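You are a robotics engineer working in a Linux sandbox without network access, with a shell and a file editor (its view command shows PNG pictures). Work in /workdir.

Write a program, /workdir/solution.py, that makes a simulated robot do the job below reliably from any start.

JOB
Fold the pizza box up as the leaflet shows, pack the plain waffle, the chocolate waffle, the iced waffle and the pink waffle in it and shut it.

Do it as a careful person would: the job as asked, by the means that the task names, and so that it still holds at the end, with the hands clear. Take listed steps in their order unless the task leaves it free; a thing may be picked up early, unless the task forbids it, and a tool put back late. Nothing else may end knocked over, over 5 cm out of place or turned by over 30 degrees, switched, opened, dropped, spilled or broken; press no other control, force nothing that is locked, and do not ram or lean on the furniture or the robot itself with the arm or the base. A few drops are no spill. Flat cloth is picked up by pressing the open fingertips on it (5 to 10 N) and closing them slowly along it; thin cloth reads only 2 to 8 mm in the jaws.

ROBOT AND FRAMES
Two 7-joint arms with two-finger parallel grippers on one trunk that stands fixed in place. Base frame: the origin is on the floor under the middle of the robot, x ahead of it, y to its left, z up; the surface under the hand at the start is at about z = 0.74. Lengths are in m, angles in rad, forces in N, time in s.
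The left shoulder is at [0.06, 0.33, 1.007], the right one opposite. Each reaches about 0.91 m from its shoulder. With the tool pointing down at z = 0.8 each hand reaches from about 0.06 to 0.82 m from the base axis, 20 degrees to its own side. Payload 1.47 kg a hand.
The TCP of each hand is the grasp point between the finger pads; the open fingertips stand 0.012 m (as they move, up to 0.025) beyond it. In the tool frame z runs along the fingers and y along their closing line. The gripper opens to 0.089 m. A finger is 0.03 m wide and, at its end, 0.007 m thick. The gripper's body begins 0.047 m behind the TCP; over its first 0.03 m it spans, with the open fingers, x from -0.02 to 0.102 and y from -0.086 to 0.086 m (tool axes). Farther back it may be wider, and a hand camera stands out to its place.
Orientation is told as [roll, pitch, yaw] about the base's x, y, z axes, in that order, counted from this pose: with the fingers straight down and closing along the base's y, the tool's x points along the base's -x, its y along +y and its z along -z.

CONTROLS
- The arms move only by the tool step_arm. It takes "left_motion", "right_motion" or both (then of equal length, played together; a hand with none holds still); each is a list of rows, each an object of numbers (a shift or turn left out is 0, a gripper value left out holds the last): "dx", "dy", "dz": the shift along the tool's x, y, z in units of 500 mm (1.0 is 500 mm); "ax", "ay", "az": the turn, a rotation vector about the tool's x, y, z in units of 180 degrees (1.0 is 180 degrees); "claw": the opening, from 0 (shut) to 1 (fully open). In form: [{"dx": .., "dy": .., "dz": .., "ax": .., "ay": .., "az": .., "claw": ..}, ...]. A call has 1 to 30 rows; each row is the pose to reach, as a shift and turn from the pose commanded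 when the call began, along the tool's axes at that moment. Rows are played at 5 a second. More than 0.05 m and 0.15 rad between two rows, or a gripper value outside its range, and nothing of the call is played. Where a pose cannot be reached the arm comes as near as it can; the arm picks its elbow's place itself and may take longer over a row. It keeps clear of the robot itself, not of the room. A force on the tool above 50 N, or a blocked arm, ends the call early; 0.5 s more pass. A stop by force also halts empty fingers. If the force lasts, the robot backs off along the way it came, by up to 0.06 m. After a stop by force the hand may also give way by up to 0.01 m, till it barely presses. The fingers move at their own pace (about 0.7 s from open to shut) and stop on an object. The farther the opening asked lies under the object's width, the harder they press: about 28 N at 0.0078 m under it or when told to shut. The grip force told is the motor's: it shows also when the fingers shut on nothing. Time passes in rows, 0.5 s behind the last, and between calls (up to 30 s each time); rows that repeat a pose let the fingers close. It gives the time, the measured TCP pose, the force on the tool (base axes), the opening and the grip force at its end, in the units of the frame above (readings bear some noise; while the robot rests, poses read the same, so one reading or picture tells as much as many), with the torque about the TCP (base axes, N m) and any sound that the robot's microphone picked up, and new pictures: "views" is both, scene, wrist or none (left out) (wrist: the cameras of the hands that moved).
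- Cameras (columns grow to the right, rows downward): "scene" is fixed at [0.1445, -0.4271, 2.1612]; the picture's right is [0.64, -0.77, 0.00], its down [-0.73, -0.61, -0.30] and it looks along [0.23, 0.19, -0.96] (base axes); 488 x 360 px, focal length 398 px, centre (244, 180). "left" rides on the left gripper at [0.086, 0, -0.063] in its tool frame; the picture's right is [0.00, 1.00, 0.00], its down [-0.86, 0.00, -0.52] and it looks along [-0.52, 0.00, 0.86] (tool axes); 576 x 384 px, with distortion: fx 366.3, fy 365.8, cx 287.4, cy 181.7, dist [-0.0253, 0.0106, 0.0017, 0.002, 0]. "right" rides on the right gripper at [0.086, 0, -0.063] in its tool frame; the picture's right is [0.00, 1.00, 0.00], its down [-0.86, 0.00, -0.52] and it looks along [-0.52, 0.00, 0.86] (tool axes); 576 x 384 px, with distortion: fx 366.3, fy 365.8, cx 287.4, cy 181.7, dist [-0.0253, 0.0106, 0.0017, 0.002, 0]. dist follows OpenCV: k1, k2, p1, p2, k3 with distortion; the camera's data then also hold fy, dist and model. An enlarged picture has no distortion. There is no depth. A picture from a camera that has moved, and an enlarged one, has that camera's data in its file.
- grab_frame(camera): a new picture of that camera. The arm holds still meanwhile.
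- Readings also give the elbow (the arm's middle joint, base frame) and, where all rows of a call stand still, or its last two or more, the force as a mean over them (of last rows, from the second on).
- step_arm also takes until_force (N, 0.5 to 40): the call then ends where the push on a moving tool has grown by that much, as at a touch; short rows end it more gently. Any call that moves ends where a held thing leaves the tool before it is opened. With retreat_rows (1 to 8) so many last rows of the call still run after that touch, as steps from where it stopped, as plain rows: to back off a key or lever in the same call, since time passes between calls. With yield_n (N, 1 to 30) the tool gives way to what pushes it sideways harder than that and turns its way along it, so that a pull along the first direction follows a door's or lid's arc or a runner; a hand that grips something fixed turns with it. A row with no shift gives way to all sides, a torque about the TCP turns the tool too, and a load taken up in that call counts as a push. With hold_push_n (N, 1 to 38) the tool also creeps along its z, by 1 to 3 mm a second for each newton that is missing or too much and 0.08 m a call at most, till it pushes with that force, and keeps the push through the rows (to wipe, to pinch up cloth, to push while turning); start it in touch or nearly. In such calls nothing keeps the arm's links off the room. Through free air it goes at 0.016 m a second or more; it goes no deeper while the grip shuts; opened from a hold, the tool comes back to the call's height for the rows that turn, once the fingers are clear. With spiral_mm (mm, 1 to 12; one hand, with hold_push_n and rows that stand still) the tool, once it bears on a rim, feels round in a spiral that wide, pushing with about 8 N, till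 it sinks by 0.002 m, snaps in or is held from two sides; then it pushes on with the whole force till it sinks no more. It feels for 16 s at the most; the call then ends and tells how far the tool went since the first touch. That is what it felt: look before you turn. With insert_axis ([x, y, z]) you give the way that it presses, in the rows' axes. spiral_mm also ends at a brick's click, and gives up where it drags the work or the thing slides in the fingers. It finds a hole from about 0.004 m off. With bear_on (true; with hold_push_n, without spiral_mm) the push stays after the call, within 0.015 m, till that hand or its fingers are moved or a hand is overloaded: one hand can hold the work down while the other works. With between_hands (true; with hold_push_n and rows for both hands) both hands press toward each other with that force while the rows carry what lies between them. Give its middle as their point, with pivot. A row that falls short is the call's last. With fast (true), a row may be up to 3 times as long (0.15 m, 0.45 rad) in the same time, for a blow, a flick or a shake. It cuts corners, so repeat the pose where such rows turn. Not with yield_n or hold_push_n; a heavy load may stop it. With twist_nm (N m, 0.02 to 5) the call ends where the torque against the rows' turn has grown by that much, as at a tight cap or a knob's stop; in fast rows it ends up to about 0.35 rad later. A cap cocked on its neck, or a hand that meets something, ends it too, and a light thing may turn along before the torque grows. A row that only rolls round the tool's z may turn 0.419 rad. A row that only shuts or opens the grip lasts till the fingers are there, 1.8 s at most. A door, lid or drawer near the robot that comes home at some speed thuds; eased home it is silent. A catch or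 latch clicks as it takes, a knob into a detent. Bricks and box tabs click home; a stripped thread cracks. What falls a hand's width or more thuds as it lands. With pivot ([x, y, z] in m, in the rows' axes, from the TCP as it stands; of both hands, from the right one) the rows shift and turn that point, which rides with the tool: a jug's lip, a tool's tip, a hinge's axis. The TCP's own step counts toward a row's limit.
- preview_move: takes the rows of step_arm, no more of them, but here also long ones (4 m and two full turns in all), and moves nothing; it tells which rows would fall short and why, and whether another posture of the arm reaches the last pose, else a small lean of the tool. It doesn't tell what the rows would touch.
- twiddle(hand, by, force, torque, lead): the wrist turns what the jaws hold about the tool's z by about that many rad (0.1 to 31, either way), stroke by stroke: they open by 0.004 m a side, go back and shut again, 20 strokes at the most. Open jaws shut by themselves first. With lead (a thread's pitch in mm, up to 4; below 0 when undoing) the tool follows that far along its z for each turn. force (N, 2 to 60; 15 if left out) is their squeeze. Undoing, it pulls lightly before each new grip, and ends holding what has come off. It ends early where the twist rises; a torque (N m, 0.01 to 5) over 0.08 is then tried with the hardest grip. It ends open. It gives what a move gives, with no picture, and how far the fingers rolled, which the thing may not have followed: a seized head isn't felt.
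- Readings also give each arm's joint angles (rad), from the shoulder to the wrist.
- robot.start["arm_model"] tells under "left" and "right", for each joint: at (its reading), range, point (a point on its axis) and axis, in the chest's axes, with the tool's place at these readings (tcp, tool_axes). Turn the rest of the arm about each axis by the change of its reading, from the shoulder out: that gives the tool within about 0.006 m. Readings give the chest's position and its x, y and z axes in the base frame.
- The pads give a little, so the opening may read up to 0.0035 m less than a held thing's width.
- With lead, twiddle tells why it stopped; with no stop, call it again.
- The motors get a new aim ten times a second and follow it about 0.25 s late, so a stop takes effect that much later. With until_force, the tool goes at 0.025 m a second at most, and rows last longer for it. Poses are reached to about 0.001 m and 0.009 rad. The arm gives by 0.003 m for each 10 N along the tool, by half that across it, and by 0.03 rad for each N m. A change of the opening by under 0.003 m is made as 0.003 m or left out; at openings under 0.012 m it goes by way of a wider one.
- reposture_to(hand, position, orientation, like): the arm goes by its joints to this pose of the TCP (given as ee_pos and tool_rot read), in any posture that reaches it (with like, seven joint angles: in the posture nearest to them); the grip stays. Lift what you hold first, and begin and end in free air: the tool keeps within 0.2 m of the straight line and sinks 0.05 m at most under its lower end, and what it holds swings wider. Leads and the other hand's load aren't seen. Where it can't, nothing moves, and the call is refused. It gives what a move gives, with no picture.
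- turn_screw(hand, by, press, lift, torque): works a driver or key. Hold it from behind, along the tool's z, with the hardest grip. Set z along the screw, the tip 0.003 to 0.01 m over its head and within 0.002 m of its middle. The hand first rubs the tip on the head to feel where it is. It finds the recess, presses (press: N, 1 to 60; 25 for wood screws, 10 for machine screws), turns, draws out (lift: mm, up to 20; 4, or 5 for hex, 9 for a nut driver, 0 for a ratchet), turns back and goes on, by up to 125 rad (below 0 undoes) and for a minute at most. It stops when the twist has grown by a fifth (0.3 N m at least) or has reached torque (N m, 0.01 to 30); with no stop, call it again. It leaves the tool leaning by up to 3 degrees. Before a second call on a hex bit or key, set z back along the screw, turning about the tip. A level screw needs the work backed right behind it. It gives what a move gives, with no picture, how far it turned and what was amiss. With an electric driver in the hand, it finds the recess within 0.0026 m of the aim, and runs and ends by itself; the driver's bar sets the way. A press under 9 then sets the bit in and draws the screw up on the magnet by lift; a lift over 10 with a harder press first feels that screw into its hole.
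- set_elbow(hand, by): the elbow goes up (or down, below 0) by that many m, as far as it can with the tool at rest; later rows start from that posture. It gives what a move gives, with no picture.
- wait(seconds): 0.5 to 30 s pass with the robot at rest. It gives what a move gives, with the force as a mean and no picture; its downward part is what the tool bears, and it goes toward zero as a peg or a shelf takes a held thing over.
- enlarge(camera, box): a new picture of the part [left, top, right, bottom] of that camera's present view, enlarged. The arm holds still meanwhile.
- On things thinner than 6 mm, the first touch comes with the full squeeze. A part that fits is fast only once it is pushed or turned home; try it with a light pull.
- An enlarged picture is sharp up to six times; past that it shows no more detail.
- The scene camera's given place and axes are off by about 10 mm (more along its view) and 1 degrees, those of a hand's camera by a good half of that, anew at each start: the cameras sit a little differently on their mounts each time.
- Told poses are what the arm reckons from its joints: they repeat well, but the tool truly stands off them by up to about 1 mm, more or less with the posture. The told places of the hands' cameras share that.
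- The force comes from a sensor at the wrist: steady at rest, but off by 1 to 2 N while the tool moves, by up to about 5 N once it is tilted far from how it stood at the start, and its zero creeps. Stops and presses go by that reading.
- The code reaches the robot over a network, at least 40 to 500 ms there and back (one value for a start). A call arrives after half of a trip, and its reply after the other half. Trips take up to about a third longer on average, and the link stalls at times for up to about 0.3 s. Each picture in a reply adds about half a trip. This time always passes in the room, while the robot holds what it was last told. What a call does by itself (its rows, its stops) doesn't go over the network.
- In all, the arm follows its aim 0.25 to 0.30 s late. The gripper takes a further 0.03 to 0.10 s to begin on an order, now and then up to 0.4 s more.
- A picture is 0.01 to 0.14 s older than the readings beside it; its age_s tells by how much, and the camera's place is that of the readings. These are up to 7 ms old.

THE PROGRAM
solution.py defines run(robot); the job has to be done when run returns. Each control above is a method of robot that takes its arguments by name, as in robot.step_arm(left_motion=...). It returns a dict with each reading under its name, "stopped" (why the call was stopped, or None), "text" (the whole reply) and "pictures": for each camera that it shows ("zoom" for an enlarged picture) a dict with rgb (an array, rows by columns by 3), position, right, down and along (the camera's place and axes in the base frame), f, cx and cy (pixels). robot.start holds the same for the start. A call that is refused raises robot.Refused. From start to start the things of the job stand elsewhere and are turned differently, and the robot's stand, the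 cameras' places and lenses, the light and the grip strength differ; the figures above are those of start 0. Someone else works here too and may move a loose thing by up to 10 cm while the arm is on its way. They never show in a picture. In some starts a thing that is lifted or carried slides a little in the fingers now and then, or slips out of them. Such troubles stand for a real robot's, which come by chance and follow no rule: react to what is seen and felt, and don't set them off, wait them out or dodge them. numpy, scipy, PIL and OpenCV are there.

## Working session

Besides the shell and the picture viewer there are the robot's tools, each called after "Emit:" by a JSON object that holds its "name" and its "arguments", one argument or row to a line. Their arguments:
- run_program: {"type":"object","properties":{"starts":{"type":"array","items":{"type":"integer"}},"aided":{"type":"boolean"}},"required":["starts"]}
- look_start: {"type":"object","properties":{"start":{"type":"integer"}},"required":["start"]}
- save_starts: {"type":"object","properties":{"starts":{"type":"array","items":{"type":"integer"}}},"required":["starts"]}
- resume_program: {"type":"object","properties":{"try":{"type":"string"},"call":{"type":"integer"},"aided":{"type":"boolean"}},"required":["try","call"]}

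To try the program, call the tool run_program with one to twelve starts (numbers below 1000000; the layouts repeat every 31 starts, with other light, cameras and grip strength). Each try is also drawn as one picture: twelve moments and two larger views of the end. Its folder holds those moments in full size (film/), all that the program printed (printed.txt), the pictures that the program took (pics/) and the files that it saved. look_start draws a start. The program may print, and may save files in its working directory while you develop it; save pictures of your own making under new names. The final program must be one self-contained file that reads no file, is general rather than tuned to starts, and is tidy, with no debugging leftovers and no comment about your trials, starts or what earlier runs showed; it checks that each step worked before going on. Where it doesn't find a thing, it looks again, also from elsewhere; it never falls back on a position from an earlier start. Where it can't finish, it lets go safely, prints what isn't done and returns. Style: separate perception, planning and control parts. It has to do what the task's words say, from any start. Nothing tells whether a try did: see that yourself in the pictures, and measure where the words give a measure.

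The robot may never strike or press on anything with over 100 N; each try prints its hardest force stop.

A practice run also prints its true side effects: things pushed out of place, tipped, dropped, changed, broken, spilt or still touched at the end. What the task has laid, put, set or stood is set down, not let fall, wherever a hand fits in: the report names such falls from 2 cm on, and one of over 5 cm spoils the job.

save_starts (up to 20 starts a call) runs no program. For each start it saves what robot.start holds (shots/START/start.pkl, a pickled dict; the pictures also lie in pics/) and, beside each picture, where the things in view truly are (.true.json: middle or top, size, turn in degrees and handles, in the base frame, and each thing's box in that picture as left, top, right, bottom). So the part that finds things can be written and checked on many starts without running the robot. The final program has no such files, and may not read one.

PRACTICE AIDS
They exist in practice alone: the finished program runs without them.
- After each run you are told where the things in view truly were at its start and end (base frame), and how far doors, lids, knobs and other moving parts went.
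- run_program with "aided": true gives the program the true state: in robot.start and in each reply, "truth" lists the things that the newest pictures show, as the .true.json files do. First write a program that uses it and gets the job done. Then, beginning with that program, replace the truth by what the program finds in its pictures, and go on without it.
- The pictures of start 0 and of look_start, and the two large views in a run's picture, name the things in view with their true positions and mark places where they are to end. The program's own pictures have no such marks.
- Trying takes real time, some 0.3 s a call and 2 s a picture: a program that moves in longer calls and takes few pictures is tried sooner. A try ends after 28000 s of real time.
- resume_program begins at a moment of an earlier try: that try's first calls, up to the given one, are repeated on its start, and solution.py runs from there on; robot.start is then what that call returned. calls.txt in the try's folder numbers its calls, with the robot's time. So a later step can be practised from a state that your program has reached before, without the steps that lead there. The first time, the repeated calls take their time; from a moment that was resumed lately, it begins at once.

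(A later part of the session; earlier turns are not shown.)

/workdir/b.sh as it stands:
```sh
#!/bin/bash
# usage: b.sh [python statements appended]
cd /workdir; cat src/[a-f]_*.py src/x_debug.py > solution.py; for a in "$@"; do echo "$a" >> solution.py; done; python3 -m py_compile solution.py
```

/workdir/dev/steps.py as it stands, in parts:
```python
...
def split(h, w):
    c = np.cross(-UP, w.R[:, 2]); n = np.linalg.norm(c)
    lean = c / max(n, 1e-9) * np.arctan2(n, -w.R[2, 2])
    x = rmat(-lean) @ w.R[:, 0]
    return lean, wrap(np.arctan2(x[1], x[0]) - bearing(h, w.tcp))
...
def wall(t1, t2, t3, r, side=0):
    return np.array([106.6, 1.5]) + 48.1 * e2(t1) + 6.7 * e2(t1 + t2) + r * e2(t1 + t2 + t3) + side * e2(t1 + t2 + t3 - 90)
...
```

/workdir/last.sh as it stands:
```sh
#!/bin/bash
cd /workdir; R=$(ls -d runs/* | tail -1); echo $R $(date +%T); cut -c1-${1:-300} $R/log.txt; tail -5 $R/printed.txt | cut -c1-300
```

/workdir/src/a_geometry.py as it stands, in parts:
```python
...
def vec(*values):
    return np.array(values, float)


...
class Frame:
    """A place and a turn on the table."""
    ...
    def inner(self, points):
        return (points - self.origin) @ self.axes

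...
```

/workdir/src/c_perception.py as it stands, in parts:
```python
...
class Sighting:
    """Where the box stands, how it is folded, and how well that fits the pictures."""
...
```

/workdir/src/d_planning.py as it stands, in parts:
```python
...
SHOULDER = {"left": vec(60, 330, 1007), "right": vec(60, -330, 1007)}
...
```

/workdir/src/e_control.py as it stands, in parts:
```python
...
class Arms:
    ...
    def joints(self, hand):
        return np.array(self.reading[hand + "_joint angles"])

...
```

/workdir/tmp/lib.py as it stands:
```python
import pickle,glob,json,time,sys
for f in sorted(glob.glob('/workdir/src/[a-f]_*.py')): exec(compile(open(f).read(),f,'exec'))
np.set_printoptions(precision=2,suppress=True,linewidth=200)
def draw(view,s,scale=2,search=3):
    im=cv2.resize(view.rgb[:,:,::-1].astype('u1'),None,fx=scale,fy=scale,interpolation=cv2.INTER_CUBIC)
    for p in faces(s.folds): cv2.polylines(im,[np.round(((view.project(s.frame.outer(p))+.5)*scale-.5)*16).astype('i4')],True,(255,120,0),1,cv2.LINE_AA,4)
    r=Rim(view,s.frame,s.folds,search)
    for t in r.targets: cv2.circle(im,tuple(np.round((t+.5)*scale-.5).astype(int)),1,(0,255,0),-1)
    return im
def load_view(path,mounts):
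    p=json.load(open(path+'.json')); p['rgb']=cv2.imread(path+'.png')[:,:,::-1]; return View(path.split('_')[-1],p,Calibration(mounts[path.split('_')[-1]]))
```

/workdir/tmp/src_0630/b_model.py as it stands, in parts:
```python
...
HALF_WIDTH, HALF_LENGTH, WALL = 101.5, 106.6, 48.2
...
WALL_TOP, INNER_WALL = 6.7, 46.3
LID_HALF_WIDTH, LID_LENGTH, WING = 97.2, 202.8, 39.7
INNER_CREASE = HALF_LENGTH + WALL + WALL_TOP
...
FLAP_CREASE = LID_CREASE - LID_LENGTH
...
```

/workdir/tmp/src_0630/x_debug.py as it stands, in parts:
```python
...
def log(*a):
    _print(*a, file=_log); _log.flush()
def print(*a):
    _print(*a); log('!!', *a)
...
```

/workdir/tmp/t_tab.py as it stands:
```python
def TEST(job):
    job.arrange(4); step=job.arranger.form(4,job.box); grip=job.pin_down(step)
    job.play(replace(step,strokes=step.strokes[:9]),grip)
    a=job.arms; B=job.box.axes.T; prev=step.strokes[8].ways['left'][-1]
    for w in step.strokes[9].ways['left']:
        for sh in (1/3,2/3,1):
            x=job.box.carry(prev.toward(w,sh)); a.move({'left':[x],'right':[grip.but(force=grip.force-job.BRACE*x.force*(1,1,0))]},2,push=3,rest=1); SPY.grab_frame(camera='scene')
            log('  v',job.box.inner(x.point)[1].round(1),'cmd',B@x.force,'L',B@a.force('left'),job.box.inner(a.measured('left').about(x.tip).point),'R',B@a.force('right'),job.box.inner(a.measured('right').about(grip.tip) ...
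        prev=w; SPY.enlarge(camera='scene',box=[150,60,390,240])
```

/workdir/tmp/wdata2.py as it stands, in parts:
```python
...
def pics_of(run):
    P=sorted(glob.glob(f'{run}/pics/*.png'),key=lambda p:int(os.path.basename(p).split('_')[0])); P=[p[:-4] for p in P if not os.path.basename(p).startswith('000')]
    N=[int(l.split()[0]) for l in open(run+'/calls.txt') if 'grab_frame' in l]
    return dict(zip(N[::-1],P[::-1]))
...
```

```bash
cd /workdir; cat > tmp/g4.py <<'E'
exec(open('tmp/lib.py').read())
import re
for run in sorted(glob.glob('runs/07[68]_*')):
    L=open(run+'/log.txt').read()
    m=re.search(r'fit left \[([^\]]*)\] agr \S+ err \[([^\]]*)\]\n  play front wall.*\n    #(\d+) \[[^\]]*\] \[([^\]]*)\] \[[^\]]*\] \[([^\]]*)\].*\n.*(WT=\S+ IW=\S+)',L)
    if not m: continue
    box=Frame(*map(float,m[1].split())); J=[l for l in open(run+'/joints.txt') if l.startswith(m[3]+' ')][0]
    p=vec(*eval(J.split('|')[1].split(']')[0]+']')); F=vec(*map(float,m[4].split())); t=vec(*map(float,m[5].split()))
    v=box.inner(p)[1]-15.5-(INNER_CREASE+INNER_WALL)+.2*F[1]
    print(run[-4:],'touch',round(v,1),'truth',t[1],'diff',round(v-t[1],1),'F',F,m[6], 'reach',round(np.linalg.norm((p-SHOULDER['left'])[:2])))
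E
python3 tmp/g4.py
```

```text
1024 touch 3.7 truth 0.9 diff 2.8 F [-0. 18.  4.] WT=12 IW=53 reach 482
1029 touch 1.7 truth -0.6 diff 2.3 F [-1. 14. -0.] WT=23 IW=39 reach 520
1030 touch 3.4 truth 1.1 diff 2.3 F [ 0. 18.  1.] WT=10 IW=58 reach 471
1036 touch 3.7 truth 1.7 diff 2.0 F [-1. 18.  3.] WT=11 IW=56 reach 471
1038 touch 1.7 truth -0.5 diff 2.2 F [-1. 15.  0.] WT=22 IW=40 reach 540
1040 touch 3.6 truth 1.3 diff 2.3 F [-1. 17.  2.] WT=10 IW=57 reach 476
1044 touch 1.8 truth -0.1 diff 1.9 F [ 0. 16.  2.] WT=13 IW=51 reach 492
1045 touch 3.1 truth 0.8 diff 2.3 F [ 0. 18.  1.] WT=13 IW=53 reach 390
1049 touch 2.7 truth 0.0 diff 2.7 F [-1. 18.  1.] WT=15 IW=50 reach 516
1050 touch 3.5 truth 0.4 diff 3.1 F [-1. 18.  4.] WT=12 IW=54 reach 480
1053 touch 1.3 truth -1.2 diff 2.5 F [ 0. 14.  0.] WT=21 IW=42 reach 475
1054 touch 1.2 truth -0.4 diff 1.6 F [ 0. 16.  0.] WT=15 IW=50 reach 539
1056 touch 3.7 truth -0.6 diff 4.3 F [-0. 18.  0.] WT=15 IW=52 reach 479
1057 touch 2.9 truth -0.2 diff 3.1 F [-0. 16.  2.] WT=13 IW=51 reach 535
1058 touch 3.7 truth 1.3 diff 2.4 F [-0. 18.  4.] WT=10 IW=58 reach 490
1059 touch 3.1 truth 0.2 diff 2.9 F [-1. 16.  2.] WT=11 IW=55 reach 531
1062 touch 7.7 truth 3.9 diff 3.8 F [ 0. 20.  3.] WT=7 IW=65 reach 521
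1063 touch 1.4 truth -0.5 diff 1.9 F [ 1. 16.  0.] WT=15 IW=52 reach 495
1064 touch 2.6 truth -0.6 diff 3.2 F [-0. 16.  2.] WT=13 IW=53 reach 525
1065 touch 2.3 truth -0.0 diff 2.3 F [ 0. 15.  0.] WT=20 IW=44 reach 476
1066 touch 2.7 truth -0.2 diff 2.9 F [-1. 18.  3.] WT=13 IW=54 reach 491
1071 touch 3.0 truth -0.5 diff 3.5 F [ 0. 17. -0.] WT=14 IW=53 reach 489
1081 touch 1.3 truth -0.8 diff 2.1 F [-1. 14. -0.] WT=42 IW=16 reach 482
```

```bash
cd /workdir; sed -i 's/job.play(replace/_Job.play(job,replace/; s/; SPY.enlarge.*$//' tmp/t_tab.py; ./b.sh "RESUME='/workdir/runs/078_start1063/state_4.pkl'" "$(cat tmp/t_tab.py)"; for s in 1063 1064 1071; do n=$(grep "row 13" runs/078_start$s/log.txt | head -1 | sed 's/ *#\([0-9]*\).*/\1/'); awk -v n=$n '$1>=n-1 && $1<=n' runs/078_start$s/joints.txt; grep -B1 "row 13" runs/078_start$s/log.txt | head -1; done
```

```text
147 step_arm 347 | [538, 45, 771] [0.8, 0.6, -0.3, 1.8, 0.2, 0.8, -1.1] gap 0.0 sq 21.9 F [0, -3, 4] | [538, -99, 764] [0.2, 0.5, 0.0, 2.1, 1.1, 0.7, -0.6] gap 0.0 sq 22.9 F [1, 4, 33]
148 step_arm 350 | [538, 62, 772] [0.8, 0.6, -0.3, 1.9, 0.1, 0.8, -1.1] gap 0.0 sq 22.2 F [0, 0, 0] | [538, -99, 765] [0.2, 0.5, 0.1, 2.1, 1.1, 0.7, -0.6] gap 0.3 sq 0.2 F [0, 1, 3]
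    #147 [-0. -6.  1.] [-0. -3.  4.] [ 1.  4. 33.] [-0.9 -0.5  0.3] fB=-40 nB=-40 WT=97 IW=62
136 step_arm 326 | [534, -70, 769] [0.7, 0.8, 0.1, 1.5, -0.1, 1.0, -0.7] gap 0.0 sq 15.0 F [0, -2, 4] | [542, -214, 764] [-0.1, 0.5, 0.2, 2.1, 0.8, 0.8, -0.7] gap 0.0 sq 15.1 F [0, 4, 30]
137 step_arm 329 | [533, -52, 769] [0.7, 0.8, 0.1, 1.5, -0.1, 0.9, -0.7] gap 0.0 sq 17.4 F [0, 0, 0] | [543, -214, 766] [-0.2, 0.5, 0.2, 2.1, 0.8, 0.8, -0.7] gap 0.0 sq 16.2 F [-1, -1, 3]
    #136 [-0. -6.  1.] [-1. -2.  4.] [-0.  4. 30.] [-0.8 -0.6  0. ] fB=-40 nB=-40 WT=97 IW=62
295 step_arm 591 | [438, -114, 768] [0.2, 0.9, 0.9, 1.6, -0.8, 1.1, -0.3] gap 0.0 sq 17.1 F [0, -2, 2] | [422, -258, 764] [-0.5, 0.2, 0.4, 2.6, 1.0, 0.6, -0.9] gap 0.0 sq 18.0 F [0, 6, 31]
296 step_arm 594 | [441, -96, 770] [0.2, 0.9, 0.9, 1.7, -0.8, 1.1, -0.3] gap 0.0 sq 17.4 F [0, 0, 0] | [422, -259, 764] [-0.5, 0.2, 0.4, 2.6, 1.0, 0.6, -0.9] gap 1.1 sq 1.1 F [-2, 1, 5]
    #295 [-0. -6.  1.] [-0. -3.  2.] [-1.  6. 31.] [ 0.2 -0.5 -0.4] fB=-39 nB=-40 WT=97 IW=61
```

Emit:
{"name": "resume_program", "arguments": {
  "try": "078_start1063",
  "call": 130,
  "aided": true
}}

```text
start 1063: the program ran to its end; ended at 373 s after 47 calls; force stops 0; side effects: picnic is still touched; picnic inner is still touched; picture: runs/079_start1063/film.png
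truly, at the start (base frame, m): pizza box middle [0.61, -0.249, 0.741], turned -175.0 degrees; plain waffle middle [0.855, 0.036, 0.757], turned -14.0 degrees; pizza box inside top [0.61, -0.251, 0.743], turned -175.0 degrees; chocolate waffle middle [0.771, 0.062, 0.757], turned -19.0 degrees; iced waffle middle [0.892, 0.156, 0.757], turned -21.0 degrees; pink waffle middle [0.808, 0.182, 0.757], turned -15.0 degrees; pizza box right side middle [0.484, -0.26, 0.741], turned to 0.0 degrees (shut 90.0, open 0.0); pizza box right back ear middle [0.496, -0.39, 0.741], turned to 0.0 degrees (shut 90.0, open 0.0); pizza box right front ear middle [0.473, -0.128, 0.741], turned to -0.0 degrees (shut 90.0, open 0.0); pizza box back wall middle [0.621, -0.38, 0.741], turned to -0.0 degrees (shut 90.0, open 0.0); pizza box front wall middle [0.598, -0.119, 0.741], turned to -0.0 degrees (shut 90.0, open 0.0); pizza box wall top middle [0.596, -0.092, 0.741], turned to 0.0 degrees (shut 90.0, open 0.0); pizza box inner wall middle [0.594, -0.065, 0.741], turned to 0.0 degrees (shut 90.0, open 0.0); pizza box right lid wing middle [0.516, -0.518, 0.741], turned to 0.0 degrees (shut 90.0, open 0.0); pizza box left side middle [0.735, -0.239, 0.741], turned to 0.0 degrees (shut 90.0, open 0.0); pizza box lid middle [0.632, -0.505, 0.741], turned to 0.0 degrees (shut 90.0, open 0.0)
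truly, at the end (base frame, m): pizza box middle [0.537, -0.019, 0.741], turned 180.0 degrees; plain waffle middle [0.855, 0.036, 0.757], turned -14.0 degrees; pizza box inside top [0.537, -0.021, 0.743], turned 180.0 degrees; chocolate waffle middle [0.771, 0.062, 0.757], turned -19.0 degrees; iced waffle middle [0.892, 0.156, 0.757], turned -21.0 degrees; pink waffle middle [0.808, 0.182, 0.757], turned -15.0 degrees; pizza box inner wall middle [0.538, 0.081, 0.768], turned to 106.5 degrees (shut 90.0, open 0.0); pizza box front wall middle [0.538, 0.087, 0.766], turned to 89.8 degrees (shut 90.0, open 0.0); pizza box wall top middle [0.538, 0.084, 0.791], turned to 73.8 degrees (shut 90.0, open 0.0); pizza box back wall middle [0.537, -0.15, 0.742], turned to 0.0 degrees (shut 90.0, open 0.0); pizza box left front ear middle [0.61, 0.084, 0.766], turned to 89.6 degrees (shut 90.0, open 0.0); pizza box right front ear middle [0.465, 0.084, 0.766], turned to 89.6 degrees (shut 90.0, open 0.0); pizza box left back ear middle [0.655, -0.144, 0.765], turned to -39.7 degrees (shut 90.0, open 0.0); pizza box right back ear middle [0.418, -0.143, 0.765], turned to -39.6 degrees (shut 90.0, open 0.0); pizza box left side middle [0.639, -0.02, 0.766], turned to 89.8 degrees (shut 90.0, open 0.0); pizza box right side middle [0.436, -0.019, 0.766], turned to 89.8 degrees (shut 90.0, open 0.0)
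truly, parts that move: pizza box right side turns from 90 (shut) to 0 (open) degrees: 0 at the start, 0 to 161.9 on the way, 89.8 at the end; pizza box right back ear turns from 90 (shut) to 0 (open) degrees: 0 at the start, -78.9 to 0.1 on the way, -39.6 at the end; pizza box right front ear turns from 90 (shut) to 0 (open) degrees: -0 at the start, -78.9 to 161.6 on the way, 89.6 at the end; pizza box back wall turns from 90 (shut) to 0 (open) degrees: -0 at the start, -0.1 to -0 on the way, 0 at the end; pizza box front wall turns from 90 (shut) to 0 (open) degrees: -0 at the start, -0 to 90.6 on the way, 89.8 at the end; pizza box wall top turns from 90 (shut) to 0 (open) degrees: 0 at the start, 0 to 96.9 on the way, 73.8 at the end; pizza box inner wall turns from 90 (shut) to 0 (open) degrees: 0 at the start, 0 to 109 on the way, 106.5 at the end; pizza box right lid wing turns from 90 (shut) to 0 (open) degrees: 0 at the start, 0 to 0 on the way, 0 at the end
```

```bash
cd /workdir; ./last.sh 200
```

```text
runs/079_start1063 07:19:57
  #132 fit left [537.6 -20.1  -0.4] agr 0.63 err [ 0.6 -0.1 -0.4]
  #136 press right 31 -> 30.7 dz 0.0 [-0.2  0.1 34. ]
  #137 fit left [537.8 -20.   -0.3] agr 0.67 err [ 0.8 -0.  -0.3]
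  v 80.7 cmd [ 0.  -8.  -0.3] L [ 1.  -5.9  2.1] [-0.1 82.3  6.7] R [ 0.4  5.1 32.8] [  0.2 -70.3  -0. ] [0.537, -0.02, 0.741] 0 40 WT=97 IW=62
  v 81.3 cmd [ -0.  -10.   -1.7] L [ 0.4 -7.8  0.3] [-0.1 82.4  6.7] R [-0.4  6.3 34.7] [  0.2 -70.4  -0. ] [0.537, -0.02, 0.741] 0 40 WT=97 IW=62
  v 82.0 cmd [  0. -12.  -3.] L [  1.2 -10.7  -0.6] [-0.1 82.6  6.7] R [-0.1  7.9 34.4] [  0.2 -70.4  -0. ] [0.537, -0.02, 0.741] 0 40 WT=96 IW=63
  v 82.7 cmd [  0.  -13.7  -3.4] L [  0.8 -12.8  -1.2] [-0.2 83.2  7.7] R [-0.1  8.  34.4] [  0.3 -70.3   0. ] [0.537, -0.02, 0.741] 0 40 WT=96 IW=63
  v 83.3 cmd [  0.  -15.3  -3.8] L [  0.3 -14.8  -1. ] [-0.3 83.5  8. ] R [-0.1  9.4 34.2] [  0.3 -70.3   0. ] [0.537, -0.02, 0.741] 0 40 WT=95 IW=64
  v 84.0 cmd [ -0.  -17.   -4.2] L [  0.1 -16.4  -0.4] [-0.5 83.8  8.1] R [ 0.3 11.4 33.4] [  0.4 -70.3  -0.2] [0.537, -0.02, 0.741] 0 40 WT=94 IW=65
  v 85.3 cmd [  0.  -18.3  -4.6] L [  0.3 -18.4  -0.8] [-0.4 84.7  8.2] R [ 0.4 11.6 33.5] [  0.4 -70.2  -0.2] [0.537, -0.02, 0.741] 0 0 nB=-40 IW=75
  v 86.7 cmd [  0.  -19.7  -4.9] L [ -1.9 -16.7   0.5] [-0.5 87.9  8.3] R [ 0.5 13.  33.2] [  0.4 -70.2  -0.1] [0.537, -0.02, 0.741] 0 40 WT=84 IW=81
  v 88.0 cmd [ -0.  -21.   -5.2] L [ -1.4 -17.    0.4] [-0.2 90.1  8.3] R [ 0.5 13.1 33.3] [  0.4 -70.2  -0.1] [0.537, -0.02, 0.741] 0 0 nB=-40 WT=79
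  v 89.7 cmd [  0.  -21.7  -5.4] L [ -1.6 -17.3   0.2] [-0.5 92.3  8.3] R [ 0.5 14.4 33.1] [  0.5 -70.1  -0.1] [0.537, -0.02, 0.741] 0 40 WT=75 IW=96
  v 91.3 cmd [  0.  -22.3  -5.6] L [ -1.7 -17.5   0.4] [-0.4 94.3  8.1] R [ 0.6 14.6 32.9] [  0.5 -70.1  -0.1] [0.537, -0.02, 0.741] 0 0 WT=71 IW=102
  v 93.0 cmd [  0.  -23.   -5.8] L [ -3.2 -15.2   1.8] [-0.1 98.2  8.3] R [ 0.8 14.5 32.9] [  0.5 -70.1  -0.1] [0.537, -0.02, 0.741] 0 0 WT=70 IW=109
  v 94.3 cmd [  0.  -23.   -5.8] L [ -1.1 -15.4  -0.9] [ 0.2 99.9  7.9] R [ 0.7 14.4 33. ] [  0.5 -70.1  -0.1] [0.537, -0.02, 0.741] 0 0 WT=73 IW=107
  v 95.7 cmd [  0.  -23.   -5.8] L [ -0.1 -17.6  -2. ] [ 0.2 99.9  7.8] R [ 0.7 14.5 33.1] [  0.5 -70.1  -0.1] [0.537, -0.019, 0.741] 0 0 WT=73 IW=107
  v 97.0 cmd [  0.  -23.   -5.8] L [ -0.8 -18.3  -2.2] [  0.2 100.    7.8] R [ 0.7 14.5 33. ] [  0.6 -70.   -0.1] [0.537, -0.019, 0.741] 0 0 WT=74 IW=106
end 372.9 fB=-40 nB=-40 WT=74 IW=106
```

```bash
cd /workdir; cat > tmp/g5.py <<'E'
exec(open('tmp/wdata2.py').read().split('def cases')[0])
run='runs/078_start1057'; P=pics_of(run); st=pickle.load(open(run+'/state_11.pkl','rb'))
cv2.imwrite('tmp/a.png',np.hstack([draw(load_view(P[n],st['mounts']),Sighting(Frame(515.6,-161.2,-21.1),st['folds']),scale=1.3) for n in (288,296)]))
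E
python3 tmp/g5.py
cat > tmp/g4.py <<'E'
exec(open('tmp/lib.py').read())
import re
for name,d,edge in (('near side',-U,HALF_WIDTH+WALL),('far side',U,HALF_WIDTH+WALL),('near wing',-U,LID_HALF_WIDTH+WING),('far wing',U,LID_HALF_WIDTH+WING),('flap',-V,-FLAP_CREASE+39)):
  R=[]
  for run in sorted(glob.glob('runs/07[68]_*')):
    L=open(run+'/log.txt').read()
    m=re.search(r'fit right \[([^\]]*)\] agr \S+ err \[([^\]]*)\]\n  play '+name+r'.*\n    #(\d+) \[[^\]]*\] \[([^\]]*)\] \[[^\]]*\] \[([^\]]*)\]',L)
    if not m: continue
    box=Frame(*map(float,m[1].split())); J=[l for l in open(run+'/joints.txt') if l.startswith(m[3]+' ')][0]
    p=vec(*eval(J.split('|')[2].split(']')[0]+']')); F=vec(*map(float,m[4].split())); t=vec(*map(float,m[5].split()))
    R.append((box.inner(p)@d-15.5-edge+.2*F@d, t@d, F@d))
  R=np.array(R); print(name,len(R),'touch',R[:,0].mean().round(1),R[:,0].std().round(2),'touch-truth',(R[:,0]-R[:,1]).std().round(2),'F',R[:,2].min(),R[:,2].max(), np.sort(R[:,0]).round(1)[[0,1,-2,-1]])
E
python3 tmp/g4.py
python3 - <<'E'
import glob,re,numpy as np
n=0;N=0
for f in sorted(glob.glob('/workdir/runs/07[68]_*/joints.txt')):
    out=[]
    for l in open(f):
        for h,part in zip('LR',l.split('|')[1:]):
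            a=re.findall(r'\[[^\]]*\]',part); p=eval(a[0]); j=np.abs(eval(a[1]))
            if p[2]<960 and (j[0]>1.9 or j[2]>1.55 or j[4]>2.0 or j[6]>2.8): out.append((l.split()[0]+h,eval(a[1])))
    print(f[-15:-11],len(out),*(out[:1]+out[-1:]))
E
```

```text
near side 24 touch 3.6 0.7 touch-truth 0.5 F 17.0 25.0 [2.1 2.7 4.8 5.3]
far side 24 touch 3.1 0.76 touch-truth 0.68 F 17.0 22.0 [1.4 1.7 4.1 4.5]
near wing 22 touch 3.7 0.86 touch-truth 0.69 F 18.0 26.0 [2.5 2.6 4.9 5.7]
far wing 22 touch 3.6 0.88 touch-truth 0.68 F 17.0 24.0 [1.6 1.8 4.8 4.9]
flap 22 touch 3.5 0.73 touch-truth 0.57 F 18.0 22.0 [2.2 2.3 4.6 5.4]
1024 0
1026 3 ('99R', [-1.7, 0.3, 1.7, 2.4, -0.4, 0.8, -1.6]) ('107R', [-1.9, 0.4, 2.0, 2.5, -0.5, 0.9, -1.8])
1029 48 ('157R', [-1.9, -0.5, 1.7, 2.5, 0.8, 0.7, -1.4]) ('354R', [-2.7, -0.7, 2.2, 1.8, 0.8, 1.1, -0.6])
1030 14 ('66R', [-2.3, -1.0, 2.4, 1.0, 0.7, 1.3, 0.2]) ('251R', [1.6, 0.4, -1.7, 2.2, 0.4, 1.0, -0.4])
1036 0
1038 20 ('191R', [-1.7, -0.6, 1.9, 2.4, 0.8, 0.8, -0.5]) ('236R', [-2.4, -0.4, 2.1, 2.2, 0.6, 0.9, 0.9])
1040 55 ('61R', [-1.1, -0.1, 1.9, 2.7, 0.3, 0.4, 1.0]) ('312R', [1.2, -0.7, -1.6, 2.8, -0.6, 0.6, 0.2])
1044 17 ('137R', [-1.4, -0.5, 1.8, 2.5, 0.8, 0.7, -0.2]) ('182R', [-2.3, -0.5, 2.0, 2.1, 0.6, 0.9, 0.9])
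1045 49 ('67R', [-2.1, -1.1, 2.2, 1.1, 0.8, 1.3, -0.0]) ('204R', [-2.4, -0.6, 2.1, 2.0, 0.7, 1.0, 0.6])
1049 22 ('80R', [-2.4, -0.9, 2.3, 1.4, 0.7, 1.2, -0.1]) ('418R', [1.3, -0.1, -1.8, 2.4, 0.7, 1.2, -0.8])
1050 63 ('198L', [-1.2, -0.3, 2.4, 2.4, 0.8, 0.2, 1.0]) ('312R', [-2.0, 0.0, 1.3, 2.4, 0.3, 0.9, -0.8])
1053 15 ('257R', [2.5, -0.7, -2.2, 1.7, -0.6, 1.0, 0.4]) ('281R', [1.9, 0.4, -2.0, 2.3, 0.4, 1.0, -0.4])
1054 9 ('187R', [-1.3, -0.3, 1.9, 2.5, 0.5, 0.6, -0.4]) ('402L', [2.3, -0.7, -1.9, 2.7, -0.3, -0.1, 0.6])
1056 0
1057 22 ('103R', [-1.8, 0.2, 1.8, 2.4, -0.3, 0.8, -1.7]) ('252R', [-2.4, -0.5, 2.1, 2.4, 0.8, 0.8, -1.1])
1058 12 ('83R', [-2.1, -0.7, 2.3, 1.7, 0.6, 1.1, 0.0]) ('297R', [1.9, 0.6, -2.0, 2.4, 0.5, 1.1, -0.5])
1059 3 ('310R', [2.2, -0.8, -2.3, 1.6, -0.3, 1.1, -0.2]) ('312R', [2.2, -0.9, -2.3, 1.7, -0.3, 0.9, -0.2])
1062 0
1063 2 ('52R', [-1.2, -0.3, 1.7, 2.7, 0.6, 0.5, -0.1]) ('53R', [-1.3, -0.3, 1.9, 2.7, 0.6, 0.5, -0.1])
1064 0
1065 5 ('348L', [2.1, -0.7, -1.8, 2.7, 0.5, -0.0, -0.1]) ('352L', [2.1, -0.7, -1.8, 2.7, 0.5, -0.0, -0.1])
1066 0
1071 44 ('99R', [-1.0, -0.4, 1.8, 2.6, 0.7, 0.6, 0.6]) ('385R', [-2.1, 0.3, 2.0, 2.6, -0.4, 0.7, 1.7])
1081 14 ('114R', [-2.2, -0.8, 2.0, 1.8, 0.8, 1.1, -0.0]) ('283R', [-2.1, -0.6, 1.6, 2.6, 1.0, 1.2, 0.1])
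```

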